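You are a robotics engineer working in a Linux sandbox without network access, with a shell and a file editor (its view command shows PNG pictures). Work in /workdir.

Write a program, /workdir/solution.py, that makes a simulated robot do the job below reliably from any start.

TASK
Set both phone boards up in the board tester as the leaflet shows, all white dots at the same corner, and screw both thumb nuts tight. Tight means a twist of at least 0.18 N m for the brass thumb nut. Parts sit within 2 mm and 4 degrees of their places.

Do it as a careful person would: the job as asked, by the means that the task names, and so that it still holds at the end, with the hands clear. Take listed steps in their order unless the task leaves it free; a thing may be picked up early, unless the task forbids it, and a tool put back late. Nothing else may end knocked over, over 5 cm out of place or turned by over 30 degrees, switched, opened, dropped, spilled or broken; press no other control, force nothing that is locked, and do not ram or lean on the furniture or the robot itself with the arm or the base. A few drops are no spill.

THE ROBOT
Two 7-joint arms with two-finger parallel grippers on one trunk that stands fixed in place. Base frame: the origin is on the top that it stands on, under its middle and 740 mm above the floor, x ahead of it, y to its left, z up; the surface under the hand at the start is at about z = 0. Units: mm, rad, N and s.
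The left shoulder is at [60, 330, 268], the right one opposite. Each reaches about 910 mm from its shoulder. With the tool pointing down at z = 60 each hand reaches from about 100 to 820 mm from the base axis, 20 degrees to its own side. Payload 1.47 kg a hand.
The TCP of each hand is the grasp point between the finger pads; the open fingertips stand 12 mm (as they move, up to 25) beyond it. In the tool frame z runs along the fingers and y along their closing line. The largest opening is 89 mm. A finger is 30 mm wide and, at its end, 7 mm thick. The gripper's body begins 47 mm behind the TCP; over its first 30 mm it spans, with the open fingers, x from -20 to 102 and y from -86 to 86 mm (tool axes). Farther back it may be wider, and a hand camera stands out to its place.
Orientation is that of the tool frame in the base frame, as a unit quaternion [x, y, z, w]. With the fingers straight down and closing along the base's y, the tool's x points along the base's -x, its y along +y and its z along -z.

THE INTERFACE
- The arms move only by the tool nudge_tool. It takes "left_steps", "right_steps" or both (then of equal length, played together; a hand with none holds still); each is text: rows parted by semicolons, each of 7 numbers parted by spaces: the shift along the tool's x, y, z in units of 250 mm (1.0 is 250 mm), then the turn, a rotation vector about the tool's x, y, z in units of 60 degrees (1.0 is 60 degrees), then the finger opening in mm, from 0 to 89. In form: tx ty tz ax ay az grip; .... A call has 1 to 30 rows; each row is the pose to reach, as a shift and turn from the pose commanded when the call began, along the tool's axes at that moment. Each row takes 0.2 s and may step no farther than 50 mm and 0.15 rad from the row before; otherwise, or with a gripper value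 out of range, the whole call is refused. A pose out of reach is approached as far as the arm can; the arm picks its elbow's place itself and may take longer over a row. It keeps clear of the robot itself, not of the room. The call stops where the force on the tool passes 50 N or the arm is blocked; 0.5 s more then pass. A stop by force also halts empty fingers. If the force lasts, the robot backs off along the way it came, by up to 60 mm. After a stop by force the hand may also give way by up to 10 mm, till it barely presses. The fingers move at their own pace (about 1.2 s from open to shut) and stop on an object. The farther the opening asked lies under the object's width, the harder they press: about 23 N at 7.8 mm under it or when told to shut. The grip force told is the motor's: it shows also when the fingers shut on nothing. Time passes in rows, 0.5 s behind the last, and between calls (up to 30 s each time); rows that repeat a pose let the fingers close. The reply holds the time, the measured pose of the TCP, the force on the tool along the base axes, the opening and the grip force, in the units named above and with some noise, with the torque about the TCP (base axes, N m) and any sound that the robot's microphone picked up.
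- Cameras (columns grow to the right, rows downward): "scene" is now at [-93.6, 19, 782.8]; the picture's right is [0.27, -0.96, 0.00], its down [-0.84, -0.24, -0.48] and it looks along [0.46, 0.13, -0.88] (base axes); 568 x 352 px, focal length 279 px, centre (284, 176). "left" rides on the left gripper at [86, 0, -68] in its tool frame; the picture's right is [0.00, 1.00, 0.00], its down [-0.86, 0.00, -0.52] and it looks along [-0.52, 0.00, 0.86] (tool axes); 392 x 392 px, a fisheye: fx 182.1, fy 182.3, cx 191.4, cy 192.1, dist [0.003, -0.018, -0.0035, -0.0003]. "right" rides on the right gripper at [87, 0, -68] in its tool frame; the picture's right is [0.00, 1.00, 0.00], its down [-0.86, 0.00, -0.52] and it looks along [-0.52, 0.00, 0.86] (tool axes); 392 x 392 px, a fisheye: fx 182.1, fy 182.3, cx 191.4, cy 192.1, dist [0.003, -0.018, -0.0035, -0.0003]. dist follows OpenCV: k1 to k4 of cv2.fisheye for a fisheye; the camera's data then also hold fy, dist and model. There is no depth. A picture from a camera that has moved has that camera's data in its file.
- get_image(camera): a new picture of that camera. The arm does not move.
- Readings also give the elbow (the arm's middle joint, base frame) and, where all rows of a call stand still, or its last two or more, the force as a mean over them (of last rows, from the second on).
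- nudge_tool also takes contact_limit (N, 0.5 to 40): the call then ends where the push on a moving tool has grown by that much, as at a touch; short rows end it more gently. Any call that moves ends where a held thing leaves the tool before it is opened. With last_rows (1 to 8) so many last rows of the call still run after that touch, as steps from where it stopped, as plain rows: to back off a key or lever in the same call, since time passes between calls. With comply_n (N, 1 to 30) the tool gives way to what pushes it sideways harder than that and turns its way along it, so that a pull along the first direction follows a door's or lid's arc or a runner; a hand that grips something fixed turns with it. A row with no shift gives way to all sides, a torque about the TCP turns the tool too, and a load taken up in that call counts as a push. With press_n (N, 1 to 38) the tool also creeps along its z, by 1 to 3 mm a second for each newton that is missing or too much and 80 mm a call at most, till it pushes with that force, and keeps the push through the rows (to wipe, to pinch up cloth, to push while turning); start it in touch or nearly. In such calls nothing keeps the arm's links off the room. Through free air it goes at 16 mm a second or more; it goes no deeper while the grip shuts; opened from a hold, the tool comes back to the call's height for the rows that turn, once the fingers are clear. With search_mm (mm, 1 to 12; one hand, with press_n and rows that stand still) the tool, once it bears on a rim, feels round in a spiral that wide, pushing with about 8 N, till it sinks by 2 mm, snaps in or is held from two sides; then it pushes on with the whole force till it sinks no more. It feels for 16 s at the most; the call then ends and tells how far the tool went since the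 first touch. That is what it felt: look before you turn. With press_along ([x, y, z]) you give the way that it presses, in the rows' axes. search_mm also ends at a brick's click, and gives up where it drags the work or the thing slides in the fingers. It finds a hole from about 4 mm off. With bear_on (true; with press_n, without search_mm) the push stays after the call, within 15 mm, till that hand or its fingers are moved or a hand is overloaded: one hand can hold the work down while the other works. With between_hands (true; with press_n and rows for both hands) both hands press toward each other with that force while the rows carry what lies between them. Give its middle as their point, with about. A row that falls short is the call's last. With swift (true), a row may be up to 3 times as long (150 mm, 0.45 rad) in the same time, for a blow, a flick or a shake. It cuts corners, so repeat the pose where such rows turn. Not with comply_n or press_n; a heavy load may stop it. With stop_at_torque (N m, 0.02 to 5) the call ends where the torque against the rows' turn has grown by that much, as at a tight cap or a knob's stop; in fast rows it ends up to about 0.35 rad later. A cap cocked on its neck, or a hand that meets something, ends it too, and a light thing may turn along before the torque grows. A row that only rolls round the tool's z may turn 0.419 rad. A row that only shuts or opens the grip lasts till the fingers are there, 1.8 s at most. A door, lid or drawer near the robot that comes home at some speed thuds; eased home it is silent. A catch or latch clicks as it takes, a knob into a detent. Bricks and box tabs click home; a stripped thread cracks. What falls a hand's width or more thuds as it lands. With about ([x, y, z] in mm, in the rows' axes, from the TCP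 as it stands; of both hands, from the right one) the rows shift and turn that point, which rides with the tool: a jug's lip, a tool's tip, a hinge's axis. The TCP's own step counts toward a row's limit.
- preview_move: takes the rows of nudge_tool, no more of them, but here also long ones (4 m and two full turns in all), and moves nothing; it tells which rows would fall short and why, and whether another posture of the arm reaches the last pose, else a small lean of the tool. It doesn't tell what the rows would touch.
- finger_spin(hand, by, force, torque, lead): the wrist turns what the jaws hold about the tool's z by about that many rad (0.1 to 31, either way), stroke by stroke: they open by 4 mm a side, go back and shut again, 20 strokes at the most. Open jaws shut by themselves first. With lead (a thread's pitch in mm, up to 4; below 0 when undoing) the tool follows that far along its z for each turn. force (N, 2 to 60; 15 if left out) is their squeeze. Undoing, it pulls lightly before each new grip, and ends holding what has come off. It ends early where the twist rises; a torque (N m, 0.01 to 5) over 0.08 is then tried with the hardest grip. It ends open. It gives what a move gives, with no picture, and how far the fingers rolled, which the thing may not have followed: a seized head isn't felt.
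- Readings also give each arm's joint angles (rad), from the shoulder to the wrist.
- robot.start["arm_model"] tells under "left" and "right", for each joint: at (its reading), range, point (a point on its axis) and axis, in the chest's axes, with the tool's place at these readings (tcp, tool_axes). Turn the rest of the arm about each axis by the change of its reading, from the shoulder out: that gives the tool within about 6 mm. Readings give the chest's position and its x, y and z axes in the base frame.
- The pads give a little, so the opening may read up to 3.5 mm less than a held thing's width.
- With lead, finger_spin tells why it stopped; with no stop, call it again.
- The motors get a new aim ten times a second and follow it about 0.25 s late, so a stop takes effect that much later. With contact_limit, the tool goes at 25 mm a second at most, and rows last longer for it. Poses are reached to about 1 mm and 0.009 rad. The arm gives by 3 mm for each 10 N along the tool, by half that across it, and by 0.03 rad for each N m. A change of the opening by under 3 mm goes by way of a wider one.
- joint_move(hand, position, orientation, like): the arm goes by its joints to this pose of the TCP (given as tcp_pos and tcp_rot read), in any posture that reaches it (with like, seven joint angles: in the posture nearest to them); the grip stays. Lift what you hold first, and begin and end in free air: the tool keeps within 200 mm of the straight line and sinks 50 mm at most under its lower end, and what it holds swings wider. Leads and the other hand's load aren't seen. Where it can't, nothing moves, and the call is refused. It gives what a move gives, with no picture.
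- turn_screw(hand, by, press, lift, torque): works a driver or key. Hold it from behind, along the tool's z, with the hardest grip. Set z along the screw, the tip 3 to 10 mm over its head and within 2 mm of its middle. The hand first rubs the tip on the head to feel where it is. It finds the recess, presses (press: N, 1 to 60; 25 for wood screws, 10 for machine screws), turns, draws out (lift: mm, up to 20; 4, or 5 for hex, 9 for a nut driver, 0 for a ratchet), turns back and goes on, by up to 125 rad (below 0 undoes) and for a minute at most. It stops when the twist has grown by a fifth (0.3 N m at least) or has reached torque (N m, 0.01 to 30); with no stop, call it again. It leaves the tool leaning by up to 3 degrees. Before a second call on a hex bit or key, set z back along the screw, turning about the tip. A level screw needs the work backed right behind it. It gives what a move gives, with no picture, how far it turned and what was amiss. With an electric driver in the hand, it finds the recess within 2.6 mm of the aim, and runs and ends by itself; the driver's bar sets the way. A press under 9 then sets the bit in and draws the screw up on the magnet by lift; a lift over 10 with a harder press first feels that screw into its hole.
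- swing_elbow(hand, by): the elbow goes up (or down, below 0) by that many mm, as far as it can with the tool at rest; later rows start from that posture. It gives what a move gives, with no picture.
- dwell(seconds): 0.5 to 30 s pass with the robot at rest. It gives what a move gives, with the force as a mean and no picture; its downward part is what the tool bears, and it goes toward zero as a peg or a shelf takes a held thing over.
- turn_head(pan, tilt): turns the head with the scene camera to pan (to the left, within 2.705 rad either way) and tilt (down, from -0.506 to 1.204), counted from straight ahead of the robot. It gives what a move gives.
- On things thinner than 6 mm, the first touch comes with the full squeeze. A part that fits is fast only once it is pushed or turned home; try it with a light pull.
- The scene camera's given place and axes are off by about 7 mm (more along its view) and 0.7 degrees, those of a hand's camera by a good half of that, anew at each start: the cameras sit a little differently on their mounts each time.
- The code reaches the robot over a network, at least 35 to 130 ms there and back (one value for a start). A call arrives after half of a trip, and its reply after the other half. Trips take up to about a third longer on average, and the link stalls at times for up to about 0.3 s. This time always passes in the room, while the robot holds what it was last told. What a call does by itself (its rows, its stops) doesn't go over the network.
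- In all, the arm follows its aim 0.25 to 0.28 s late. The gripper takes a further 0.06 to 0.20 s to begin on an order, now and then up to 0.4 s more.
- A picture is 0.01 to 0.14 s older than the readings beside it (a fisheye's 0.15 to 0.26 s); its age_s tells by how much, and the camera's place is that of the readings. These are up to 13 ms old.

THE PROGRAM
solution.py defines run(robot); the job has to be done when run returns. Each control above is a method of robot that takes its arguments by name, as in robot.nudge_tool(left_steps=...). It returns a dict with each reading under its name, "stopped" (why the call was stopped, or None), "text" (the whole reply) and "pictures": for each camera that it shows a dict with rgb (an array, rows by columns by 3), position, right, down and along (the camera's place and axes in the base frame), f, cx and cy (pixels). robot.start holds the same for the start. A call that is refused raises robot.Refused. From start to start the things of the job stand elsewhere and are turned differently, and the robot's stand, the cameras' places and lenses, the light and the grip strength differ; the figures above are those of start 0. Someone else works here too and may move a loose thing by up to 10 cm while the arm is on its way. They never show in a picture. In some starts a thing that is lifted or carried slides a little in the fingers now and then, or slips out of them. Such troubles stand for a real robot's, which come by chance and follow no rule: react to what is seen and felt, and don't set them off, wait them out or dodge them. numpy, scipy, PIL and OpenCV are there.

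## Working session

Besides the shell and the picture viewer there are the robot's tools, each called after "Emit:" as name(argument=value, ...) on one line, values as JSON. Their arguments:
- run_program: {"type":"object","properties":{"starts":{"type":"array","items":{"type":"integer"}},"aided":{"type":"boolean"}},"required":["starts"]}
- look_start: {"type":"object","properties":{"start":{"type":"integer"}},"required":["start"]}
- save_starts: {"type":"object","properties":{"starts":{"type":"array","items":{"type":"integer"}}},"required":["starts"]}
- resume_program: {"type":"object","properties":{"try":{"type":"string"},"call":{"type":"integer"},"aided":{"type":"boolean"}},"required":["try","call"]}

Start 0 reads:
t: 0.0
left_tcp_pos: [374.4, 114.8, 306.1]
left_tcp_rot: [0.0, 1.0, 0.0, 0.0]
left_wrist_force: [-0.8, 0.0, -0.4]
left_wrist_torque: [0.0, 0.0, -0.03]
left_finger_gap: 88.9
left_finger_force: 0.0
left_joint angles: [1.052, -0.363, -0.382, 2.15, -0.136, 1.332, -2.416]
left_elbow: [48.0, 388.3, 558.8]
right_tcp_pos: [402.3, -228.4, 305.7]
right_tcp_rot: [0.001, 1.0, 0.0, 0.0]
right_wrist_force: [-0.2, 0.2, 0.5]
right_wrist_torque: [-0.01, -0.01, 0.01]
right_finger_gap: 88.3
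right_finger_force: 0.2
right_joint angles: [1.344, -0.66, -0.789, 2.197, -0.454, 1.456, -2.416]
right_elbow: [62.7, -484.5, 522.8]
chest position: [0.1, 0.1, 267.9]
chest axes: [[1.0, -0.0002, 0.0], [0.0002, 1.0, 0.0], [0.0, 0.0, 1.0]]
head pan, tilt: [0.279, 1.07]
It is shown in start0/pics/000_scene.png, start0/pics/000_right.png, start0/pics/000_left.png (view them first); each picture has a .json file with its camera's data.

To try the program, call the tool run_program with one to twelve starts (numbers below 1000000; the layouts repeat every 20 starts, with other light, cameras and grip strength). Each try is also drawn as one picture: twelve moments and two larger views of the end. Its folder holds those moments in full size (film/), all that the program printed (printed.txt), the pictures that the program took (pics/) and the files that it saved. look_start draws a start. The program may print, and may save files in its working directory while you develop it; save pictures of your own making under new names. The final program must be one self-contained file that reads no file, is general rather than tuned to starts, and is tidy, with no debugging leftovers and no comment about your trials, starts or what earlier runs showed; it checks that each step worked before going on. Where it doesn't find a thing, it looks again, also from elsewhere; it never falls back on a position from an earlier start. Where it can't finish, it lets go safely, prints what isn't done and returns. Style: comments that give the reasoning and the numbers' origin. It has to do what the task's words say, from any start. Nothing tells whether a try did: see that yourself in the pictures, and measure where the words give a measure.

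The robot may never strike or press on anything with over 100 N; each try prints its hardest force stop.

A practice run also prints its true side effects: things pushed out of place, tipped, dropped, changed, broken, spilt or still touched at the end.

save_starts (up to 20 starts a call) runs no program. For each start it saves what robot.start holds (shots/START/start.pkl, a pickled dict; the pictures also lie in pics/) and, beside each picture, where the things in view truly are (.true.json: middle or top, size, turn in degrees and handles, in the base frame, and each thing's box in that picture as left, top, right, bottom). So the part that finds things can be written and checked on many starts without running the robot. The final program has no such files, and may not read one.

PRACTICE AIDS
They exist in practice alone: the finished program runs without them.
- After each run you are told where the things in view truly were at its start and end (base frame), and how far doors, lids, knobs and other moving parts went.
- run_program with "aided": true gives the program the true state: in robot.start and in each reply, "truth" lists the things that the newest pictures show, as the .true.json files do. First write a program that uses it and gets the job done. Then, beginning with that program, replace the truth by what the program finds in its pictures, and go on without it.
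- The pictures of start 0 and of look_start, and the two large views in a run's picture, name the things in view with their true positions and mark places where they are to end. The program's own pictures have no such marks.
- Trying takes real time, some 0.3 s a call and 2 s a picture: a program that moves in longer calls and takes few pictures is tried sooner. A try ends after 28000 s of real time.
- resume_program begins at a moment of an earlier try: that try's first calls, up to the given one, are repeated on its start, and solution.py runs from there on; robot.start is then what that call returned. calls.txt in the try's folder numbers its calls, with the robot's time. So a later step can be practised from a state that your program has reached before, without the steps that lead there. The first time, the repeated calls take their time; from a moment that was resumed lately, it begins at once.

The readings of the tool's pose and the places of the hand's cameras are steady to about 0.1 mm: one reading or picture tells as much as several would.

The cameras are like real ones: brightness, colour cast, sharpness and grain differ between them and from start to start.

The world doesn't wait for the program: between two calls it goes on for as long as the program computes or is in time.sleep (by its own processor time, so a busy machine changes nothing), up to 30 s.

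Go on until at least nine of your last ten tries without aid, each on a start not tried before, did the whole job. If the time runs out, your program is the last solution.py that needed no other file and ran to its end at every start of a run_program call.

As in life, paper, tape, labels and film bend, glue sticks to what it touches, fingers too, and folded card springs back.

```bash
cd /workdir; ls -laR . | head -50; cat start0/pics/*.json
```

```text
.:
total 16
drwxr-xr-x  4 agent agent 4096 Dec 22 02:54 .
drwxr-xr-x 22 root  root  4096 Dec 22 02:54 ..
drwxr-xr-x  2 agent agent 4096 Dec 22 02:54 pics
drwxr-xr-x  3 agent agent 4096 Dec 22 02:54 start0

./pics:
total 8
drwxr-xr-x 2 agent agent 4096 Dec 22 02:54 .
drwxr-xr-x 4 agent agent 4096 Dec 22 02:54 ..

./start0:
total 12
drwxr-xr-x 3 agent agent 4096 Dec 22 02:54 .
drwxr-xr-x 4 agent agent 4096 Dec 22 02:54 ..
drwxr-xr-x 2 agent agent 4096 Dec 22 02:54 pics

./start0/pics:
total 696
drwxr-xr-x 2 agent agent   4096 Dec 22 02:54 .
drwxr-xr-x 3 agent agent   4096 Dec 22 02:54 ..
-rw-r--r-- 1 agent agent    269 Jan  1  1970 000_left.json
-rw-r--r-- 1 agent agent 199142 Jan  1  1970 000_left.png
-rw-r--r-- 1 agent agent    270 Jan  1  1970 000_right.json
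-rw-r--r-- 1 agent agent 196224 Jan  1  1970 000_right.png
-rw-r--r-- 1 agent agent    193 Jan  1  1970 000_scene.json
-rw-r--r-- 1 agent agent 292856 Jan  1  1970 000_scene.png
{"position": [288.4, 114.4, 373.8], "right": [-0.0002, 1.0, 0.0007], "down": [0.8567, -0.0002, 0.5157], "along": [0.5157, 0.0007, -0.8567], "f": 182.1, "cx": 191.4, "cy": 192.1, "fy": 182.3, "dist": [0.003, -0.018, -0.0035, -0.0003], "model": "fisheye", "age_s": 0.204}{"position": [315.9, -229.2, 373.0], "right": [0.0005, 1.0, -0.0002], "down": [0.8565, -0.0003, 0.5163], "along": [0.5163, -0.0004, -0.8565], "f": 182.1, "cx": 191.4, "cy": 192.1, "fy": 182.3, "dist": [0.003, -0.018, -0.0035, -0.0003], "model": "fisheye", "age_s": 0.21}{"position": [-93.6, 19.0, 782.8], "right": [0.2749, -0.9615, 0.0], "down": [-0.8437, -0.2413, -0.4795], "along": [0.461, 0.1318, -0.8775], "f": 279.1, "cx": 284.0, "cy": 176.0, "age_s": 0.041}
```

View /workdir/start0/pics/000_scene.png

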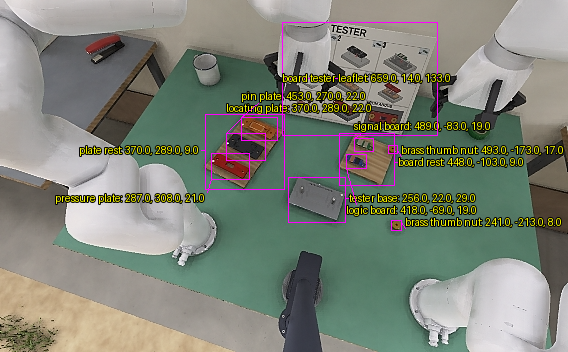

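View /workdir/start0/pics/000_right.png

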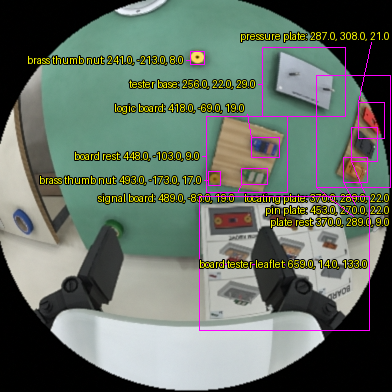

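View /workdir/start0/pics/000_left.png

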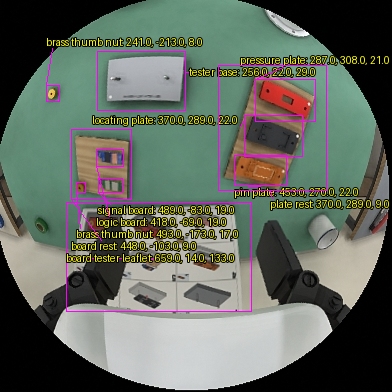

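Emit:
save_starts(starts=[0,1,2,3,4,5,6,7,8,9,10,11,12,13,14,15,16,17,18,19])

```text
shots/0: start.pkl, pics/000_scene.true.json, pics/000_right.true.json, pics/000_left.true.json
shots/1: start.pkl, pics/000_scene.true.json, pics/000_right.true.json, pics/000_left.true.json
shots/2: start.pkl, pics/000_scene.true.json, pics/000_right.true.json, pics/000_left.true.json
shots/3: start.pkl, pics/000_scene.true.json, pics/000_right.true.json, pics/000_left.true.json
shots/4: start.pkl, pics/000_scene.true.json, pics/000_right.true.json, pics/000_left.true.json
shots/5: start.pkl, pics/000_scene.true.json, pics/000_right.true.json, pics/000_left.true.json
shots/6: start.pkl, pics/000_scene.true.json, pics/000_right.true.json, pics/000_left.true.json
shots/7: start.pkl, pics/000_scene.true.json, pics/000_right.true.json, pics/000_left.true.json
shots/8: start.pkl, pics/000_scene.true.json, pics/000_right.true.json, pics/000_left.true.json
shots/9: start.pkl, pics/000_scene.true.json, pics/000_right.true.json, pics/000_left.true.json
shots/10: start.pkl, pics/000_scene.true.json, pics/000_right.true.json, pics/000_left.true.json
shots/11: start.pkl, pics/000_scene.true.json, pics/000_right.true.json, pics/000_left.true.json
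shots/12: start.pkl, pics/000_scene.true.json, pics/000_right.true.json, pics/000_left.true.json
shots/13: start.pkl, pics/000_scene.true.json, pics/000_right.true.json, pics/000_left.true.json
shots/14: start.pkl, pics/000_scene.true.json, pics/000_right.true.json, pics/000_left.true.json
shots/15: start.pkl, pics/000_scene.true.json, pics/000_right.true.json, pics/000_left.true.json
shots/16: start.pkl, pics/000_scene.true.json, pics/000_right.true.json, pics/000_left.true.json
shots/17: start.pkl, pics/000_scene.true.json, pics/000_right.true.json, pics/000_left.true.json
shots/18: start.pkl, pics/000_scene.true.json, pics/000_right.true.json, pics/000_left.true.json
shots/19: start.pkl, pics/000_scene.true.json, pics/000_right.true.json, pics/000_left.true.json
```

```bash
cd /workdir; nproc; free -g; python3 -c "import cv2, scipy, numpy; print(cv2.__version__, scipy.__version__, numpy.__version__)"; pip list 2>/dev/null | head -50
```

```text
2
               total        used        free      shared  buff/cache   available
Mem:               3           0           3           0           0           3
Swap:              0           0           0
4.12.0 1.16.1 2.3.5
```

```bash
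cd /workdir; ls -R shots/0; cat shots/0/pics/000_scene.true.json; echo; cat shots/0/pics/000_left.true.json; python3 -c "
import pickle
d=pickle.load(open('shots/0/start.pkl','rb'))
for k,v in d.items():
    if k!='pictures': print(k,':',v)
for c,p in d['pictures'].items():
    print(c,{k:(v if k!='rgb' else v.shape) for k,v in p.items()})
"
```

```text
shots/0:
pics
start.pkl

shots/0/pics:
000_left.json
000_left.png
000_left.true.json
000_right.json
000_right.png
000_right.true.json
000_scene.json
000_scene.png
000_scene.true.json
{"time_s": 0.0, "things": [{"name": "tester base", "centre": [256.0, 22.0, 29.0], "size": [150.0, 90.0, 58.0], "yaw": 85.0, "tilt": 0, "foot_top_z": [0.0, 58.0], "box": [288, 177, 345, 222]}, {"name": "locating plate", "centre": [370.0, 289.0, 22.0], "size": [120.0, 52.0, 9.0], "yaw": -103.0, "tilt": 0, "foot_top_z": [17.0, 26.0], "box": [226, 133, 265, 160]}, {"name": "signal board", "centre": [489.0, -83.0, 19.0], "size": [62.0, 26.0, 3.0], "yaw": -101.0, "tilt": 0, "foot_top_z": [17.0, 20.0], "box": [354, 138, 373, 151]}, {"name": "pin plate", "centre": [453.0, 270.0, 22.0], "size": [120.0, 44.0, 9.0], "yaw": -103.0, "tilt": 0, "foot_top_z": [17.0, 26.0], "box": [241, 117, 277, 140]}, {"name": "logic board", "centre": [418.0, -69.0, 19.0], "size": [62.0, 26.0, 3.0], "yaw": -101.0, "tilt": 0, "foot_top_z": [17.0, 20.0], "box": [346, 154, 366, 168]}, {"name": "pressure plate", "centre": [287.0, 308.0, 21.0], "size": [120.0, 40.0, 8.0], "yaw": -103.0, "tilt": 0, "foot_top_z": [17.0, 25.0], "box": [211, 153, 249, 179]}, {"name": "brass thumb nut", "centre": [241.0, -213.0, 8.0], "size": [26.0, 26.0, 15.0], "yaw": -54.0, "tilt": 0, "foot_top_z": [0.0, 15.0], "box": [391, 220, 401, 230]}, {"name": "brass thumb nut", "centre": [493.0, -173.0, 17.0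], "size": [26.0, 26.0, 15.0], "yaw": -91.0, "tilt": 0, "foot_top_z": [9.0, 24.0], "box": [388, 145, 397, 153]}, {"name": "board rest", "centre": [448.0, -103.0, 9.0], "size": [140.0, 150.0, 17.0], "yaw": -101.0, "tilt": 0, "foot_top_z": [0.0, 17.0], "box": [339, 133, 394, 185]}, {"name": "plate rest", "centre": [370.0, 289.0, 9.0], "size": [150.0, 250.0, 17.0], "yaw": -103.0, "tilt": 0, "foot_top_z": [0.0, 17.0], "box": [205, 114, 284, 189]}, {"name": "board tester leaflet", "centre": [659.0, 14.0, 133.0], "size": [420.0, 193.0, 265.0], "yaw": -88.0, "tilt": 0, "foot_top_z": [0.0, 265.0], "box": [282, 22, 437, 135]}]}
{"time_s": 0.0, "things": [{"name": "tester base", "centre": [256.0, 22.0, 29.0], "size": [150.0, 90.0, 58.0], "yaw": 85.0, "tilt": 0, "foot_top_z": [0.0, 58.0], "box": [97, 51, 185, 110]}, {"name": "locating plate", "centre": [370.0, 289.0, 22.0], "size": [120.0, 52.0, 9.0], "yaw": -103.0, "tilt": 0, "foot_top_z": [17.0, 26.0], "box": [244, 115, 302, 156]}, {"name": "signal board", "centre": [489.0, -83.0, 19.0], "size": [62.0, 26.0, 3.0], "yaw": -101.0, "tilt": 0, "foot_top_z": [17.0, 20.0], "box": [98, 178, 122, 192]}, {"name": "pin plate", "centre": [453.0, 270.0, 22.0], "size": [120.0, 44.0, 9.0], "yaw": -103.0, "tilt": 0, "foot_top_z": [17.0, 26.0], "box": [234, 155, 286, 185]}, {"name": "logic board", "centre": [418.0, -69.0, 19.0], "size": [62.0, 26.0, 3.0], "yaw": -101.0, "tilt": 0, "foot_top_z": [17.0, 20.0], "box": [96, 149, 123, 166]}, {"name": "pressure plate", "centre": [287.0, 308.0, 21.0], "size": [120.0, 40.0, 8.0], "yaw": -103.0, "tilt": 0, "foot_top_z": [17.0, 25.0], "box": [255, 79, 315, 121]}, {"name": "brass thumb nut", "centre": [241.0, -213.0, 8.0], "size": [26.0, 26.0, 15.0], "yaw": -54.0, "tilt": 0, "foot_top_z": [0.0, 15.0], "box":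 [46, 85, 59, 101]}, {"name": "brass thumb nut", "centre": [493.0, -173.0, 17.0], "size": [26.0, 26.0, 15.0], "yaw": -91.0, "tilt": 0, "foot_top_z": [9.0, 24.0], "box": [76, 182, 85, 192]}, {"name": "board rest", "centre": [448.0, -103.0, 9.0], "size": [140.0, 150.0, 17.0], "yaw": -101.0, "tilt": 0, "foot_top_z": [0.0, 17.0], "box": [71, 129, 131, 199]}, {"name": "plate rest", "centre": [370.0, 289.0, 9.0], "size": [150.0, 250.0, 17.0], "yaw": -103.0, "tilt": 0, "foot_top_z": [0.0, 17.0], "box": [218, 65, 326, 190]}, {"name": "board tester leaflet", "centre": [659.0, 14.0, 133.0], "size": [420.0, 193.0, 265.0], "yaw": -88.0, "tilt": 0, "foot_top_z": [0.0, 265.0], "box": [66, 202, 251, 311]}]}stopped : None
text : t: 0.0
left_tcp_pos: [374.4, 114.8, 306.1]
left_tcp_rot: [0.0, 1.0, 0.0, 0.0]
left_wrist_force: [-0.8, 0.0, -0.4]
left_wrist_torque: [0.0, 0.0, -0.03]
left_finger_gap: 88.9
left_finger_force: 0.0
left_joint angles: [1.052, -0.363, -0.382, 2.15, -0.136, 1.332, -2.416]
left_elbow: [48.0, 388.3, 558.8]
right_tcp_pos: [402.3, -228.4, 305.7]
right_tcp_rot: [0.001, 1.0, 0.0, 0.0]
right_wrist_force: [-0.2, 0.2, 0.5]
right_wrist_torque: [-0.01, -0.01, 0.01]
right_finger_gap: 88.3
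right_finger_force: 0.2
right_joint angles: [1.344, -0.66, -0.789, 2.197, -0.454, 1.456, -2.416]
right_elbow: [62.7, -484.5, 522.8]
chest position: [0.1, 0.1, 267.9]
chest axes: [[1.0, -0.0002, 0.0], [0.0002, 1.0, 0.0], [0.0, 0.0, 1.0]]
head pan, tilt: [0.279, 1.07]
t : 0.0
left_tcp_pos : [374.4, 114.8, 306.1]
left_tcp_rot : [0.0, 1.0, 0.0, 0.0]
left_wrist_force : [-0.8, 0.0, -0.4]
left_wrist_torque : [0.0, 0.0, -0.03]
left_finger_gap : 88.9
left_finger_force : 0.0
left_joint angles : [1.052, -0.363, -0.382, 2.15, -0.136, 1.332, -2.416]
left_elbow : [48.0, 388.3, 558.8]
right_tcp_pos : [402.3, -228.4, 305.7]
right_tcp_rot : [0.001, 1.0, 0.0, 0.0]
right_wrist_force : [-0.2, 0.2, 0.5]
right_wrist_torque : [-0.01, -0.01, 0.01]
right_finger_gap : 88.3
right_finger_force : 0.2
right_joint angles : [1.344, -0.66, -0.789, 2.197, -0.454, 1.456, -2.416]
right_elbow : [62.7, -484.5, 522.8]
chest position : [0.1, 0.1, 267.9]
chest axes : [[1.0, -0.0002, 0.0], [0.0002, 1.0, 0.0], [0.0, 0.0, 1.0]]
head pan, tilt : [0.279, 1.07]
arm_model : {'left': {'at': [1.05243, -0.36285, -0.38153, 2.15042, -0.13648, 1.33204, -2.41571], 'range': [[-3.05433, 3.05433], [-2.02458, 2.05949], [-3.05433, 3.05433], [-0.05236, 3.15905], [-3.05433, 3.05433], [-1.65806, 3.10669], [-3.05433, 3.05433]], 'point': [[60.0, 330.0, 0.0], [60.0, 330.0, 0.0], [8.5, 420.3, 274.0], [48.0, 390.4, 291.3], [317.5, 165.3, 284.9], [317.5, 165.3, 284.9], [374.3, 114.9, 187.9]], 'axis': [[0.0, 0.0, -1.0], [0.8686, 0.4955, 0.0], [0.1758, -0.3083, -0.9349], [0.6336, 0.7623, -0.1322], [-0.7266, 0.645, 0.2365], [0.6639, 0.7478, 0.0001], [0.0, -0.0001, 1.0]], 'slides': [False, False, False, False, False, False, False], 'tcp': [374.3, 114.9, 38.1], 'tool_axes': [[-1.0, 0.0002, 0.0], [0.0002, 1.0, 0.0001], [0.0, 0.0001, -1.0]]}, 'right':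 {'at': [1.34355, -0.65886, -0.78941, 2.19702, -0.45361, 1.4563, -2.41466], 'range': [[-3.05433, 3.05433], [-2.02458, 2.05949], [-3.05433, 3.05433], [-0.05236, 3.15905], [-3.05433, 3.05433], [-1.65806, 3.10669], [-3.05433, 3.05433]], 'point': [[60.0, -330.0, 0.0], [60.0, -330.0, 0.0], [19.6, -504.8, 231.7], [62.5, -484.7, 254.3], [345.4, -278.9, 284.5], [345.4, -278.9, 284.5], [402.3, -228.5, 187.5]], 'axis': [[0.0, 0.0, 1.0], [-0.9743, 0.2253, 0.0], [-0.138, -0.5965, 0.7907], [-0.5597, 0.7056, 0.4346], [0.743, 0.6596, -0.114], [-0.664, 0.7478, -0.0008], [0.0007, -0.0005, -1.0]], 'slides': [False, False, False, False, False, False, False], 'tcp': [402.4, -228.5, 37.8], 'tool_axes': [[-1.0, 0.0008, -0.0007], [0.0008, 1.0, -0.0005], [0.0007, -0.0005, -1.0]]}}
scene {'position': array([-93.6,  19. , 782.8]), 'right': array([ 0.2749, -0.9615,  0.    ]), 'down': array([-0.8437, -0.2413, -0.4795]), 'along': array([ 0.461 ,  0.1318, -0.8775]), 'f': 279.1, 'cx': 284.0, 'cy': 176.0, 'age_s': 0.041, 'rgb': (352, 568, 3)}
right {'position': array([ 315.9, -229.2,  373. ]), 'right': array([ 5.e-04,  1.e+00, -2.e-04]), 'down': array([ 8.565e-01, -3.000e-04,  5.163e-01]), 'along': array([ 5.163e-01, -4.000e-04, -8.565e-01]), 'f': 182.1, 'cx': 191.4, 'cy': 192.1, 'fy': 182.3, 'dist': array([ 0.003 , -0.018 , -0.0035, -0.0003]), 'model': 'fisheye', 'age_s': 0.21, 'rgb': (392, 392, 3)}
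left {'position': array([288.4, 114.4, 373.8]), 'right': array([-2.e-04,  1.e+00,  7.e-04]), 'down': array([ 8.567e-01, -2.000e-04,  5.157e-01]), 'along': array([ 5.157e-01,  7.000e-04, -8.567e-01]), 'f': 182.1, 'cx': 191.4, 'cy': 192.1, 'fy': 182.3, 'dist': array([ 0.003 , -0.018 , -0.0035, -0.0003]), 'model': 'fisheye', 'age_s': 0.204, 'rgb': (392, 392, 3)}
```

```bash
cd /workdir; mkdir -p tmp; cat > tmp/mont.py <<'E'
import pickle, cv2, numpy as np, json
def mont(ims, cols):
    rows=[]
    while len(ims)%cols: ims.append(np.zeros_like(ims[0]))
    for i in range(0,len(ims),cols): rows.append(np.hstack(ims[i:i+cols]))
    return np.vstack(rows)
ims=[]
for s in range(20):
    d=pickle.load(open(f'shots/{s}/start.pkl','rb'))
    im=cv2.cvtColor(d['pictures']['scene']['rgb'],cv2.COLOR_RGB2BGR).copy()
    cv2.putText(im,str(s),(5,20),0,0.7,(0,0,255),2)
    ims.append(im)
    T=json.load(open(f'shots/{s}/pics/000_scene.true.json'))
    print(s, d['head pan, tilt'], d['left_tcp_pos'], d['right_tcp_pos'], d['chest position'], im.shape, d['pictures']['left']['rgb'].shape)
    for t in T['things']: print('   ',t['name'],t['centre'],t['size'],t['yaw'],t['foot_top_z'])
cv2.imwrite('tmp/m0.png',mont(ims[:9],3)); cv2.imwrite('tmp/m1.png',mont(ims[9:],3))
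E
python3 tmp/mont.py
```

```text
0 [0.279, 1.07] [374.4, 114.8, 306.1] [402.3, -228.4, 305.7] [0.1, 0.1, 267.9] (352, 568, 3) (392, 392, 3)
    tester base [256.0, 22.0, 29.0] [150.0, 90.0, 58.0] 85.0 [0.0, 58.0]
    locating plate [370.0, 289.0, 22.0] [120.0, 52.0, 9.0] -103.0 [17.0, 26.0]
    signal board [489.0, -83.0, 19.0] [62.0, 26.0, 3.0] -101.0 [17.0, 20.0]
    pin plate [453.0, 270.0, 22.0] [120.0, 44.0, 9.0] -103.0 [17.0, 26.0]
    logic board [418.0, -69.0, 19.0] [62.0, 26.0, 3.0] -101.0 [17.0, 20.0]
    pressure plate [287.0, 308.0, 21.0] [120.0, 40.0, 8.0] -103.0 [17.0, 25.0]
    brass thumb nut [241.0, -213.0, 8.0] [26.0, 26.0, 15.0] -54.0 [0.0, 15.0]
    brass thumb nut [493.0, -173.0, 17.0] [26.0, 26.0, 15.0] -91.0 [9.0, 24.0]
    board rest [448.0, -103.0, 9.0] [140.0, 150.0, 17.0] -101.0 [0.0, 17.0]
    plate rest [370.0, 289.0, 9.0] [150.0, 250.0, 17.0] -103.0 [0.0, 17.0]
    board tester leaflet [659.0, 14.0, 133.0] [420.0, 193.0, 265.0] -88.0 [0.0, 265.0]
1 [0.298, 1.1] [378.1, 101.5, 343.6] [339.6, -195.1, 352.9] [-0.1, 0.1, 268.1] (352, 568, 3) (392, 392, 3)
    tester base [305.0, 63.0, 29.0] [150.0, 90.0, 58.0] -82.0 [0.0, 58.0]
    locating plate [334.0, 304.0, 22.0] [120.0, 52.0, 9.0] -95.0 [17.0, 26.0]
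    signal board [427.0, -123.0, 19.0] [62.0, 26.0, 3.0] -98.0 [17.0, 20.0]
    pin plate [419.0, 296.0, 22.0] [120.0, 44.0, 9.0] -95.0 [17.0, 26.0]
    logic board [356.0, -114.0, 19.0] [62.0, 26.0, 3.0] -98.0 [17.0, 20.0]
    pressure plate [249.0, 312.0, 21.0] [120.0, 40.0, 8.0] -95.0 [17.0, 25.0]
    brass thumb nut [158.0, -149.0, 8.0] [26.0, 26.0, 15.0] -84.0 [0.0, 15.0]
    brass thumb nut [437.0, -215.0, 17.0] [26.0, 26.0, 15.0] 73.0 [9.0, 24.0]
    board tester leaflet [589.0, -7.0, 133.0] [420.0, 193.0, 265.0] -89.0 [0.0, 265.0]
    board rest [388.0, -146.0, 9.0] [140.0, 150.0, 17.0] -98.0 [0.0, 17.0]
    plate rest [334.0, 304.0, 9.0] [150.0, 250.0, 17.0] -95.0 [0.0, 17.0]
2 [0.143, 1.136] [417.2, 200.5, 258.3] [361.9, -150.2, 337.6] [-0.0, 0.1, 267.9] (352, 568, 3) (392, 392, 3)
    tester base [133.0, 95.0, 29.0] [150.0, 90.0, 58.0] 92.0 [0.0, 58.0]
    locating plate [325.0, 362.0, 22.0] [120.0, 52.0, 9.0] -73.0 [17.0, 26.0]
    signal board [348.0, 65.0, 19.0] [62.0, 26.0, 3.0] -89.0 [17.0, 20.0]
    pin plate [406.0, 387.0, 22.0] [120.0, 44.0, 9.0] -73.0 [17.0, 26.0]
    logic board [276.0, 63.0, 19.0] [62.0, 26.0, 3.0] -89.0 [17.0, 20.0]
    pressure plate [244.0, 336.0, 21.0] [120.0, 40.0, 8.0] -73.0 [17.0, 25.0]
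    brass thumb nut [388.0, -199.0, 8.0] [26.0, 26.0, 15.0] 35.0 [0.0, 15.0]
    brass thumb nut [463.0, -48.0, 8.0] [26.0, 26.0, 15.0] -25.0 [0.0, 15.0]
    board tester leaflet [609.0, 150.0, 133.0] [420.0, 193.0, 265.0] -90.0 [0.0, 265.0]
    plate rest [325.0, 362.0, 9.0] [150.0, 250.0, 17.0] -73.0 [0.0, 17.0]
    board rest [312.0, 36.0, 9.0] [140.0, 150.0, 17.0] -89.0 [0.0, 17.0]
3 [0.349, 1.063] [371.2, 124.5, 307.2] [417.6, -199.7, 304.9] [0.2, -0.0, 268.0] (352, 568, 3) (392, 392, 3)
    tester base [267.0, 104.0, 29.0] [150.0, 90.0, 58.0] -160.0 [0.0, 58.0]
    locating plate [347.0, 304.0, 22.0] [120.0, 52.0, 9.0] -106.0 [17.0, 26.0]
    signal board [359.0, -56.0, 19.0] [62.0, 26.0, 3.0] -82.0 [17.0, 20.0]
    pin plate [429.0, 281.0, 22.0] [120.0, 44.0, 9.0] -106.0 [17.0, 26.0]
    logic board [288.0, -66.0, 19.0] [62.0, 26.0, 3.0] -82.0 [17.0, 20.0]
    pressure plate [265.0, 327.0, 21.0] [120.0, 40.0, 8.0] -106.0 [17.0, 25.0]
    brass thumb nut [340.0, -150.0, 17.0] [26.0, 26.0, 15.0] -162.0 [9.0, 24.0]
    brass thumb nut [493.0, -182.0, 8.0] [26.0, 26.0, 15.0] 103.0 [0.0, 15.0]
    board rest [328.0, -89.0, 9.0] [140.0, 150.0, 17.0] -82.0 [0.0, 17.0]
    board tester leaflet [633.0, 71.0, 133.0] [420.0, 193.0, 265.0] -93.0 [0.0, 265.0]
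    plate rest [347.0, 304.0, 9.0] [150.0, 250.0, 17.0] -106.0 [0.0, 17.0]
4 [0.353, 1.014] [475.4, 340.2, 261.6] [551.0, -25.9, 276.8] [-0.0, -0.0, 268.0] (352, 568, 3) (392, 392, 3)
    tester base [400.0, 205.0, 29.0] [150.0, 90.0, 58.0] -5.0 [0.0, 58.0]
    locating plate [402.0, 369.0, 22.0] [120.0, 52.0, 9.0] -100.0 [17.0, 26.0]
    signal board [294.0, 88.0, 19.0] [62.0, 26.0, 3.0] -88.0 [17.0, 20.0]
    pin plate [486.0, 355.0, 22.0] [120.0, 44.0, 9.0] -100.0 [17.0, 26.0]
    logic board [222.0, 86.0, 19.0] [62.0, 26.0, 3.0] -88.0 [17.0, 20.0]
    pressure plate [318.0, 383.0, 21.0] [120.0, 40.0, 8.0] -100.0 [17.0, 25.0]
    brass thumb nut [416.0, -96.0, 8.0] [26.0, 26.0, 15.0] 134.0 [0.0, 15.0]
    brass thumb nut [488.0, -4.0, 8.0] [26.0, 26.0, 15.0] -38.0 [0.0, 15.0]
    plate rest [402.0, 369.0, 9.0] [150.0, 250.0, 17.0] -100.0 [0.0, 17.0]
    board tester leaflet [665.0, 200.0, 133.0] [420.0, 193.0, 265.0] -91.0 [0.0, 265.0]
    insulating tape [660.0, -300.0, 10.0] [62.0, 62.0, 19.0] -90.0 [0.0, 19.0]
    board rest [259.0, 59.0, 9.0] [140.0, 150.0, 17.0] -88.0 [0.0, 17.0]
5 [0.208, 1.063] [356.1, 162.6, 345.1] [409.8, -215.0, 307.9] [0.0, 0.0, 268.1] (352, 568, 3) (392, 392, 3)
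    tester base [398.0, 79.0, 29.0] [150.0, 90.0, 58.0] 173.0 [0.0, 58.0]
    locating plate [409.0, 235.0, 22.0] [120.0, 52.0, 9.0] -95.0 [17.0, 26.0]
    signal board [464.0, -45.0, 19.0] [62.0, 26.0, 3.0] -65.0 [17.0, 20.0]
    pin plate [494.0, 228.0, 22.0] [120.0, 44.0, 9.0] -95.0 [17.0, 26.0]
    logic board [398.0, -76.0, 19.0] [62.0, 26.0, 3.0] -65.0 [17.0, 20.0]
    pressure plate [325.0, 243.0, 21.0] [120.0, 40.0, 8.0] -95.0 [17.0, 25.0]
    brass thumb nut [205.0, -55.0, 8.0] [26.0, 26.0, 15.0] -102.0 [0.0, 15.0]
    brass thumb nut [533.0, -56.0, 13.0] [26.0, 26.0, 15.0] 108.0 [-3.0, 29.0]
    board rest [443.0, -86.0, 9.0] [140.0, 150.0, 17.0] -65.0 [0.0, 17.0]
    plate rest [409.0, 235.0, 9.0] [150.0, 250.0, 17.0] -95.0 [0.0, 17.0]
    board tester leaflet [658.0, 35.0, 133.0] [420.0, 193.0, 265.0] -89.0 [0.0, 265.0]
    insulating tape [660.0, -400.0, 10.0] [62.0, 62.0, 19.0] -90.0 [0.0, 19.0]
6 [0.241, 1.068] [487.6, 420.1, 290.8] [389.7, -38.9, 298.2] [0.1, 0.0, 268.1] (352, 568, 3) (392, 392, 3)
    tester base [330.0, 229.0, 29.0] [150.0, 90.0, 58.0] -13.0 [0.0, 58.0]
    locating plate [308.0, 430.0, 22.0] [120.0, 52.0, 9.0] -68.0 [17.0, 26.0]
    signal board [283.0, 100.0, 19.0] [62.0, 26.0, 3.0] -78.0 [17.0, 20.0]
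    pin plate [387.0, 461.0, 22.0] [120.0, 44.0, 9.0] -68.0 [17.0, 26.0]
    logic board [213.0, 85.0, 19.0] [62.0, 26.0, 3.0] -78.0 [17.0, 20.0]
    pressure plate [229.0, 399.0, 21.0] [120.0, 40.0, 8.0] -68.0 [17.0, 25.0]
    brass thumb nut [310.0, -146.0, 8.0] [26.0, 26.0, 15.0] -64.0 [0.0, 15.0]
    brass thumb nut [460.0, -102.0, 8.0] [26.0, 26.0, 15.0] -129.0 [0.0, 15.0]
    plate rest [308.0, 430.0, 9.0] [150.0, 250.0, 17.0] -68.0 [0.0, 17.0]
    board rest [254.0, 65.0, 9.0] [140.0, 150.0, 17.0] -78.0 [0.0, 17.0]
    board tester leaflet [644.0, 93.0, 133.0] [420.0, 193.0, 265.0] -90.0 [0.0, 265.0]
    enamel mug [650.0, 700.0, 40.0] [118.0, 86.0, 80.0] 60.0 [0.0, 80.0]
7 [0.25, 1.042] [373.8, 116.3, 332.1] [401.0, -230.8, 301.2] [0.2, 0.1, 267.9] (352, 568, 3) (392, 392, 3)
    tester base [416.0, 72.0, 29.0] [150.0, 90.0, 58.0] -21.0 [0.0, 58.0]
    locating plate [258.0, 283.0, 22.0] [120.0, 52.0, 9.0] -101.0 [17.0, 26.0]
    signal board [386.0, -67.0, 19.0] [62.0, 26.0, 3.0] -76.0 [17.0, 20.0]
    pin plate [342.0, 267.0, 22.0] [120.0, 44.0, 9.0] -101.0 [17.0, 26.0]
    logic board [317.0, -85.0, 19.0] [62.0, 26.0, 3.0] -76.0 [17.0, 20.0]
    pressure plate [175.0, 299.0, 21.0] [120.0, 40.0, 8.0] -101.0 [17.0, 25.0]
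    brass thumb nut [326.0, -172.0, 17.0] [26.0, 26.0, 15.0] 59.0 [9.0, 24.0]
    brass thumb nut [483.0, -89.0, 8.0] [26.0, 26.0, 15.0] -33.0 [0.0, 15.0]
    board rest [358.0, -103.0, 9.0] [140.0, 150.0, 17.0] -76.0 [0.0, 17.0]
    board tester leaflet [640.0, 98.0, 133.0] [420.0, 193.0, 265.0] -88.0 [0.0, 265.0]
    plate rest [258.0, 283.0, 9.0] [150.0, 250.0, 17.0] -101.0 [0.0, 17.0]
    insulating tape [660.0, -400.0, 10.0] [62.0, 62.0, 19.0] -90.0 [0.0, 19.0]
8 [0.218, 1.045] [361.1, 151.7, 321.9] [372.9, -119.4, 349.3] [0.0, 0.0, 268.0] (352, 568, 3) (392, 392, 3)
    tester base [368.0, 119.0, 29.0] [150.0, 90.0, 58.0] 21.0 [0.0, 58.0]
    locating plate [339.0, 413.0, 22.0] [120.0, 52.0, 9.0] -57.0 [17.0, 26.0]
    signal board [309.0, -21.0, 19.0] [62.0, 26.0, 3.0] -85.0 [17.0, 20.0]
    pin plate [410.0, 459.0, 22.0] [120.0, 44.0, 9.0] -57.0 [17.0, 26.0]
    logic board [237.0, -28.0, 19.0] [62.0, 26.0, 3.0] -85.0 [17.0, 20.0]
    pressure plate [268.0, 366.0, 21.0] [120.0, 40.0, 8.0] -57.0 [17.0, 25.0]
    brass thumb nut [323.0, -168.0, 8.0] [26.0, 26.0, 15.0] 59.0 [0.0, 15.0]
    brass thumb nut [284.0, -119.0, 17.0] [26.0, 26.0, 15.0] -139.0 [9.0, 24.0]
    board tester leaflet [599.0, 220.0, 133.0] [420.0, 193.0, 265.0] -91.0 [0.0, 265.0]
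    board rest [275.0, -53.0, 9.0] [140.0, 150.0, 17.0] -85.0 [0.0, 17.0]
    plate rest [339.0, 413.0, 9.0] [150.0, 250.0, 17.0] -57.0 [0.0, 17.0]
9 [0.202, 1.059] [357.4, 159.6, 333.4] [374.5, -115.0, 341.6] [0.1, 0.1, 267.8] (352, 568, 3) (392, 392, 3)
    tester base [334.0, 159.0, 29.0] [150.0, 90.0, 58.0] -15.0 [0.0, 58.0]
    locating plate [339.0, 348.0, 22.0] [120.0, 52.0, 9.0] -98.0 [17.0, 26.0]
    signal board [406.0, -4.0, 19.0] [62.0, 26.0, 3.0] -100.0 [17.0, 20.0]
    pin plate [423.0, 337.0, 22.0] [120.0, 44.0, 9.0] -98.0 [17.0, 26.0]
    logic board [335.0, 9.0, 19.0] [62.0, 26.0, 3.0] -100.0 [17.0, 20.0]
    pressure plate [255.0, 360.0, 21.0] [120.0, 40.0, 8.0] -98.0 [17.0, 25.0]
    brass thumb nut [242.0, -139.0, 8.0] [26.0, 26.0, 15.0] 29.0 [0.0, 15.0]
    brass thumb nut [469.0, -148.0, 8.0] [26.0, 26.0, 15.0] 112.0 [0.0, 15.0]
    board rest [366.0, -25.0, 9.0] [140.0, 150.0, 17.0] -100.0 [0.0, 17.0]
    board tester leaflet [628.0, 66.0, 133.0] [420.0, 193.0, 265.0] -83.0 [0.0, 265.0]
    plate rest [339.0, 348.0, 9.0] [150.0, 250.0, 17.0] -98.0 [0.0, 17.0]
10 [0.367, 0.932] [362.9, 147.6, 332.9] [422.5, -188.5, 261.8] [0.2, 0.1, 268.0] (352, 568, 3) (392, 392, 3)
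    tester base [374.0, 99.0, 29.0] [150.0, 90.0, 58.0] 151.0 [0.0, 58.0]
    locating plate [389.0, 349.0, 22.0] [120.0, 52.0, 9.0] -84.0 [17.0, 26.0]
    signal board [445.0, -91.0, 19.0] [62.0, 26.0, 3.0] -95.0 [17.0, 20.0]
    pin plate [474.0, 358.0, 22.0] [120.0, 44.0, 9.0] -84.0 [17.0, 26.0]
    logic board [374.0, -85.0, 19.0] [62.0, 26.0, 3.0] -95.0 [17.0, 20.0]
    pressure plate [305.0, 340.0, 21.0] [120.0, 40.0, 8.0] -84.0 [17.0, 25.0]
    brass thumb nut [381.0, -180.0, 17.0] [26.0, 26.0, 15.0] 134.0 [9.0, 24.0]
    brass thumb nut [439.0, -161.0, 17.0] [26.0, 26.0, 15.0] -95.0 [9.0, 24.0]
    board rest [407.0, -116.0, 9.0] [140.0, 150.0, 17.0] -95.0 [0.0, 17.0]
    board tester leaflet [604.0, 7.0, 133.0] [420.0, 193.0, 265.0] -90.0 [0.0, 265.0]
    plate rest [389.0, 349.0, 9.0] [150.0, 250.0, 17.0] -84.0 [0.0, 17.0]
    insulating tape [660.0, -400.0, 10.0] [62.0, 62.0, 19.0] -90.0 [0.0, 19.0]
11 [0.532, 0.986] [465.8, 343.1, 252.2] [387.8, -52.9, 280.5] [-0.0, 0.1, 267.8] (352, 568, 3) (392, 392, 3)
    tester base [438.0, 242.0, 29.0] [150.0, 90.0, 58.0] 123.0 [0.0, 58.0]
    locating plate [402.0, 453.0, 22.0] [120.0, 52.0, 9.0] -86.0 [17.0, 26.0]
    signal board [381.0, 68.0, 19.0] [62.0, 26.0, 3.0] -89.0 [17.0, 20.0]
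    pin plate [487.0, 458.0, 22.0] [120.0, 44.0, 9.0] -86.0 [17.0, 26.0]
    logic board [309.0, 67.0, 19.0] [62.0, 26.0, 3.0] -89.0 [17.0, 20.0]
    pressure plate [317.0, 447.0, 21.0] [120.0, 40.0, 8.0] -86.0 [17.0, 25.0]
    brass thumb nut [243.0, -139.0, 8.0] [26.0, 26.0, 15.0] 121.0 [0.0, 15.0]
    brass thumb nut [486.0, -16.0, 8.0] [26.0, 26.0, 15.0] 90.0 [0.0, 15.0]
    plate rest [402.0, 453.0, 9.0] [150.0, 250.0, 17.0] -86.0 [0.0, 17.0]
    board rest [345.0, 40.0, 9.0] [140.0, 150.0, 17.0] -89.0 [0.0, 17.0]
    board tester leaflet [657.0, 172.0, 133.0] [420.0, 193.0, 265.0] -89.0 [0.0, 265.0]
    enamel mug [650.0, 700.0, 40.0] [118.0, 86.0, 80.0] 60.0 [0.0, 80.0]
12 [0.494, 0.904] [357.8, 159.4, 337.2] [424.5, -184.6, 278.6] [0.0, 0.1, 267.9] (352, 568, 3) (392, 392, 3)
    tester base [287.0, 131.0, 29.0] [150.0, 90.0, 58.0] 37.0 [0.0, 58.0]
    locating plate [350.0, 369.0, 22.0] [120.0, 52.0, 9.0] -94.0 [17.0, 26.0]
    signal board [350.0, -75.0, 19.0] [62.0, 26.0, 3.0] -110.0 [17.0, 20.0]
    pin plate [435.0, 363.0, 22.0] [120.0, 44.0, 9.0] -94.0 [17.0, 26.0]
    logic board [283.0, -50.0, 19.0] [62.0, 26.0, 3.0] -110.0 [17.0, 20.0]
    pressure plate [266.0, 376.0, 21.0] [120.0, 40.0, 8.0] -94.0 [17.0, 25.0]
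    brass thumb nut [283.0, -131.0, 17.0] [26.0, 26.0, 15.0] -54.0 [9.0, 24.0]
    brass thumb nut [468.0, -96.0, 8.0] [26.0, 26.0, 15.0] 45.0 [0.0, 15.0]
    board rest [307.0, -89.0, 9.0] [140.0, 150.0, 17.0] -110.0 [0.0, 17.0]
    board tester leaflet [600.0, 162.0, 133.0] [420.0, 193.0, 265.0] -91.0 [0.0, 265.0]
    insulating tape [610.0, -350.0, 10.0] [62.0, 62.0, 19.0] -90.0 [0.0, 19.0]
    plate rest [350.0, 369.0, 9.0] [150.0, 250.0, 17.0] -94.0 [0.0, 17.0]
13 [0.038, 1.1] [385.3, 70.4, 287.3] [441.6, -319.5, 289.4] [0.0, -0.1, 268.1] (352, 568, 3) (392, 392, 3)
    tester base [352.0, 2.0, 29.0] [150.0, 90.0, 58.0] -19.0 [0.0, 58.0]
    locating plate [338.0, 207.0, 22.0] [120.0, 52.0, 9.0] -67.0 [17.0, 26.0]
    signal board [421.0, -143.0, 19.0] [62.0, 26.0, 3.0] -82.0 [17.0, 20.0]
    pin plate [416.0, 241.0, 22.0] [120.0, 44.0, 9.0] -67.0 [17.0, 26.0]
    logic board [350.0, -152.0, 19.0] [62.0, 26.0, 3.0] -82.0 [17.0, 20.0]
    pressure plate [260.0, 174.0, 21.0] [120.0, 40.0, 8.0] -67.0 [17.0, 25.0]
    brass thumb nut [153.0, -44.0, 8.0] [26.0, 26.0, 15.0] -29.0 [0.0, 15.0]
    brass thumb nut [461.0, -221.0, 17.0] [26.0, 26.0, 15.0] 156.0 [9.0, 24.0]
    plate rest [338.0, 207.0, 9.0] [150.0, 250.0, 17.0] -67.0 [0.0, 17.0]
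    board tester leaflet [623.0, -25.0, 133.0] [420.0, 193.0, 265.0] -93.0 [0.0, 265.0]
    board rest [389.0, -175.0, 9.0] [140.0, 150.0, 17.0] -82.0 [0.0, 17.0]
    insulating tape [660.0, -450.0, 10.0] [62.0, 62.0, 19.0] -90.0 [0.0, 19.0]
14 [0.141, 1.045] [419.5, 195.3, 311.9] [437.8, -150.2, 243.7] [0.3, -0.0, 268.0] (352, 568, 3) (392, 392, 3)
    tester base [301.0, 193.0, 29.0] [150.0, 90.0, 58.0] -142.0 [0.0, 58.0]
    locating plate [353.0, 402.0, 22.0] [120.0, 52.0, 9.0] -102.0 [17.0, 26.0]
    signal board [326.0, -3.0, 19.0] [62.0, 26.0, 3.0] -105.0 [17.0, 20.0]
    pin plate [437.0, 385.0, 22.0] [120.0, 44.0, 9.0] -102.0 [17.0, 26.0]
    logic board [257.0, 16.0, 19.0] [62.0, 26.0, 3.0] -105.0 [17.0, 20.0]
    pressure plate [270.0, 420.0, 21.0] [120.0, 40.0, 8.0] -102.0 [17.0, 25.0]
    brass thumb nut [284.0, -215.0, 8.0] [26.0, 26.0, 15.0] 50.0 [0.0, 15.0]
    brass thumb nut [402.0, -142.0, 8.0] [26.0, 26.0, 15.0] 132.0 [0.0, 15.0]
    board tester leaflet [605.0, 155.0, 133.0] [420.0, 193.0, 265.0] -91.0 [0.0, 265.0]
    board rest [284.0, -20.0, 9.0] [140.0, 150.0, 17.0] -105.0 [0.0, 17.0]
    insulating tape [610.0, -350.0, 10.0] [62.0, 62.0, 19.0] -90.0 [0.0, 19.0]
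    plate rest [353.0, 402.0, 9.0] [150.0, 250.0, 17.0] -102.0 [0.0, 17.0]
15 [0.248, 1.061] [413.8, 207.3, 281.6] [455.6, -82.0, 271.3] [-0.1, 0.2, 267.9] (352, 568, 3) (392, 392, 3)
    tester base [299.0, 172.0, 29.0] [150.0, 90.0, 58.0] -88.0 [0.0, 58.0]
    locating plate [290.0, 372.0, 22.0] [120.0, 52.0, 9.0] -90.0 [17.0, 26.0]
    signal board [320.0, -9.0, 19.0] [62.0, 26.0, 3.0] -108.0 [17.0, 20.0]
    pin plate [375.0, 372.0, 22.0] [120.0, 44.0, 9.0] -90.0 [17.0, 26.0]
    logic board [251.0, 13.0, 19.0] [62.0, 26.0, 3.0] -108.0 [17.0, 20.0]
    pressure plate [205.0, 372.0, 21.0] [120.0, 40.0, 8.0] -90.0 [17.0, 25.0]
    brass thumb nut [342.0, -158.0, 8.0] [26.0, 26.0, 15.0] -129.0 [0.0, 15.0]
    brass thumb nut [343.0, -91.0, 12.0] [26.0, 26.0, 15.0] -95.0 [-6.0, 29.0]
    board tester leaflet [577.0, 202.0, 133.0] [420.0, 193.0, 265.0] -80.0 [0.0, 265.0]
    board rest [277.0, -25.0, 9.0] [140.0, 150.0, 17.0] -108.0 [0.0, 17.0]
    plate rest [290.0, 372.0, 9.0] [150.0, 250.0, 17.0] -90.0 [0.0, 17.0]
    insulating tape [610.0, -350.0, 10.0] [62.0, 62.0, 19.0] -90.0 [0.0, 19.0]
16 [0.358, 1.047] [396.2, 239.1, 329.6] [390.3, -28.8, 281.5] [-0.1, 0.1, 267.9] (352, 568, 3) (392, 392, 3)
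    tester base [241.0, 188.0, 29.0] [150.0, 90.0, 58.0] 151.0 [0.0, 58.0]
    locating plate [302.0, 395.0, 22.0] [120.0, 52.0, 9.0] -87.0 [17.0, 26.0]
    signal board [385.0, 42.0, 19.0] [62.0, 26.0, 3.0] -85.0 [17.0, 20.0]
    pin plate [387.0, 400.0, 22.0] [120.0, 44.0, 9.0] -87.0 [17.0, 26.0]
    logic board [313.0, 36.0, 19.0] [62.0, 26.0, 3.0] -85.0 [17.0, 20.0]
    pressure plate [217.0, 391.0, 21.0] [120.0, 40.0, 8.0] -87.0 [17.0, 25.0]
    brass thumb nut [301.0, -102.0, 8.0] [26.0, 26.0, 15.0] 37.0 [0.0, 15.0]
    brass thumb nut [469.0, -78.0, 8.0] [26.0, 26.0, 15.0] 34.0 [0.0, 15.0]
    board rest [352.0, 11.0, 9.0] [140.0, 150.0, 17.0] -85.0 [0.0, 17.0]
    board tester leaflet [586.0, 255.0, 133.0] [420.0, 193.0, 265.0] -94.0 [0.0, 265.0]
    plate rest [302.0, 395.0, 9.0] [150.0, 250.0, 17.0] -87.0 [0.0, 17.0]
17 [0.349, 1.051] [434.1, 161.0, 291.4] [439.4, -145.6, 259.4] [0.1, -0.1, 267.9] (352, 568, 3) (392, 392, 3)
    tester base [336.0, 132.0, 29.0] [150.0, 90.0, 58.0] -118.0 [0.0, 58.0]
    locating plate [287.0, 378.0, 22.0] [120.0, 52.0, 9.0] -97.0 [17.0, 26.0]
    signal board [362.0, -43.0, 19.0] [62.0, 26.0, 3.0] -95.0 [17.0, 20.0]
    pin plate [372.0, 368.0, 22.0] [120.0, 44.0, 9.0] -97.0 [17.0, 26.0]
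    logic board [290.0, -36.0, 19.0] [62.0, 26.0, 3.0] -95.0 [17.0, 20.0]
    pressure plate [203.0, 388.0, 21.0] [120.0, 40.0, 8.0] -97.0 [17.0, 25.0]
    brass thumb nut [388.0, -151.0, 12.0] [26.0, 26.0, 15.0] 118.0 [-6.0, 29.0]
    brass thumb nut [405.0, -82.0, 12.0] [26.0, 26.0, 15.0] -87.0 [-6.0, 29.0]
    board tester leaflet [559.0, 51.0, 133.0] [420.0, 193.0, 265.0] -95.0 [0.0, 265.0]
    board rest [324.0, -68.0, 9.0] [140.0, 150.0, 17.0] -95.0 [0.0, 17.0]
    insulating tape [610.0, -350.0, 10.0] [62.0, 62.0, 19.0] -90.0 [0.0, 19.0]
    plate rest [287.0, 378.0, 9.0] [150.0, 250.0, 17.0] -97.0 [0.0, 17.0]
18 [0.063, 1.087] [374.4, 114.7, 297.6] [401.8, -229.3, 278.2] [-0.0, 0.2, 268.1] (352, 568, 3) (392, 392, 3)
    tester base [231.0, 75.0, 29.0] [150.0, 90.0, 58.0] -106.0 [0.0, 58.0]
    locating plate [412.0, 338.0, 22.0] [120.0, 52.0, 9.0] -90.0 [17.0, 26.0]
    signal board [453.0, -60.0, 19.0] [62.0, 26.0, 3.0] -91.0 [17.0, 20.0]
    pin plate [497.0, 338.0, 22.0] [120.0, 44.0, 9.0] -90.0 [17.0, 26.0]
    logic board [381.0, -58.0, 19.0] [62.0, 26.0, 3.0] -91.0 [17.0, 20.0]
    pressure plate [327.0, 338.0, 21.0] [120.0, 40.0, 8.0] -90.0 [17.0, 25.0]
    brass thumb nut [198.0, -98.0, 8.0] [26.0, 26.0, 15.0] 139.0 [0.0, 15.0]
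    brass thumb nut [294.0, -151.0, 8.0] [26.0, 26.0, 15.0] 115.0 [0.0, 15.0]
    board rest [417.0, -87.0, 9.0] [140.0, 150.0, 17.0] -91.0 [0.0, 17.0]
    board tester leaflet [616.0, 24.0, 133.0] [420.0, 193.0, 265.0] -91.0 [0.0, 265.0]
    plate rest [412.0, 338.0, 9.0] [150.0, 250.0, 17.0] -90.0 [0.0, 17.0]
    insulating tape [660.0, -400.0, 10.0] [62.0, 62.0, 19.0] -90.0 [0.0, 19.0]
19 [0.667, 0.948] [460.9, 353.5, 258.8] [384.4, -75.2, 322.7] [-0.1, -0.0, 268.0] (352, 568, 3) (392, 392, 3)
    tester base [231.0, 166.0, 29.0] [150.0, 90.0, 58.0] 104.0 [0.0, 58.0]
    locating plate [378.0, 378.0, 22.0] [120.0, 52.0, 9.0] -72.0 [17.0, 26.0]
    signal board [368.0, -15.0, 19.0] [62.0, 26.0, 3.0] -88.0 [17.0, 20.0]
    pin plate [459.0, 404.0, 22.0] [120.0, 44.0, 9.0] -72.0 [17.0, 26.0]
    logic board [296.0, -17.0, 19.0] [62.0, 26.0, 3.0] -88.0 [17.0, 20.0]
    pressure plate [297.0, 351.0, 21.0] [120.0, 40.0, 8.0] -72.0 [17.0, 25.0]
    brass thumb nut [211.0, -17.0, 8.0] [26.0, 26.0, 15.0] 64.0 [0.0, 15.0]
    brass thumb nut [472.0, -57.0, 8.0] [26.0, 26.0, 15.0] -155.0 [0.0, 15.0]
    plate rest [378.0, 378.0, 9.0] [150.0, 250.0, 17.0] -72.0 [0.0, 17.0]
    board rest [333.0, -44.0, 9.0] [140.0, 150.0, 17.0] -88.0 [0.0, 17.0]
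    board tester leaflet [645.0, 107.0, 133.0] [420.0, 193.0, 265.0] -87.0 [0.0, 265.0]
    enamel mug [650.0, 650.0, 40.0] [118.0, 86.0, 80.0] 60.0 [0.0, 80.0]
```

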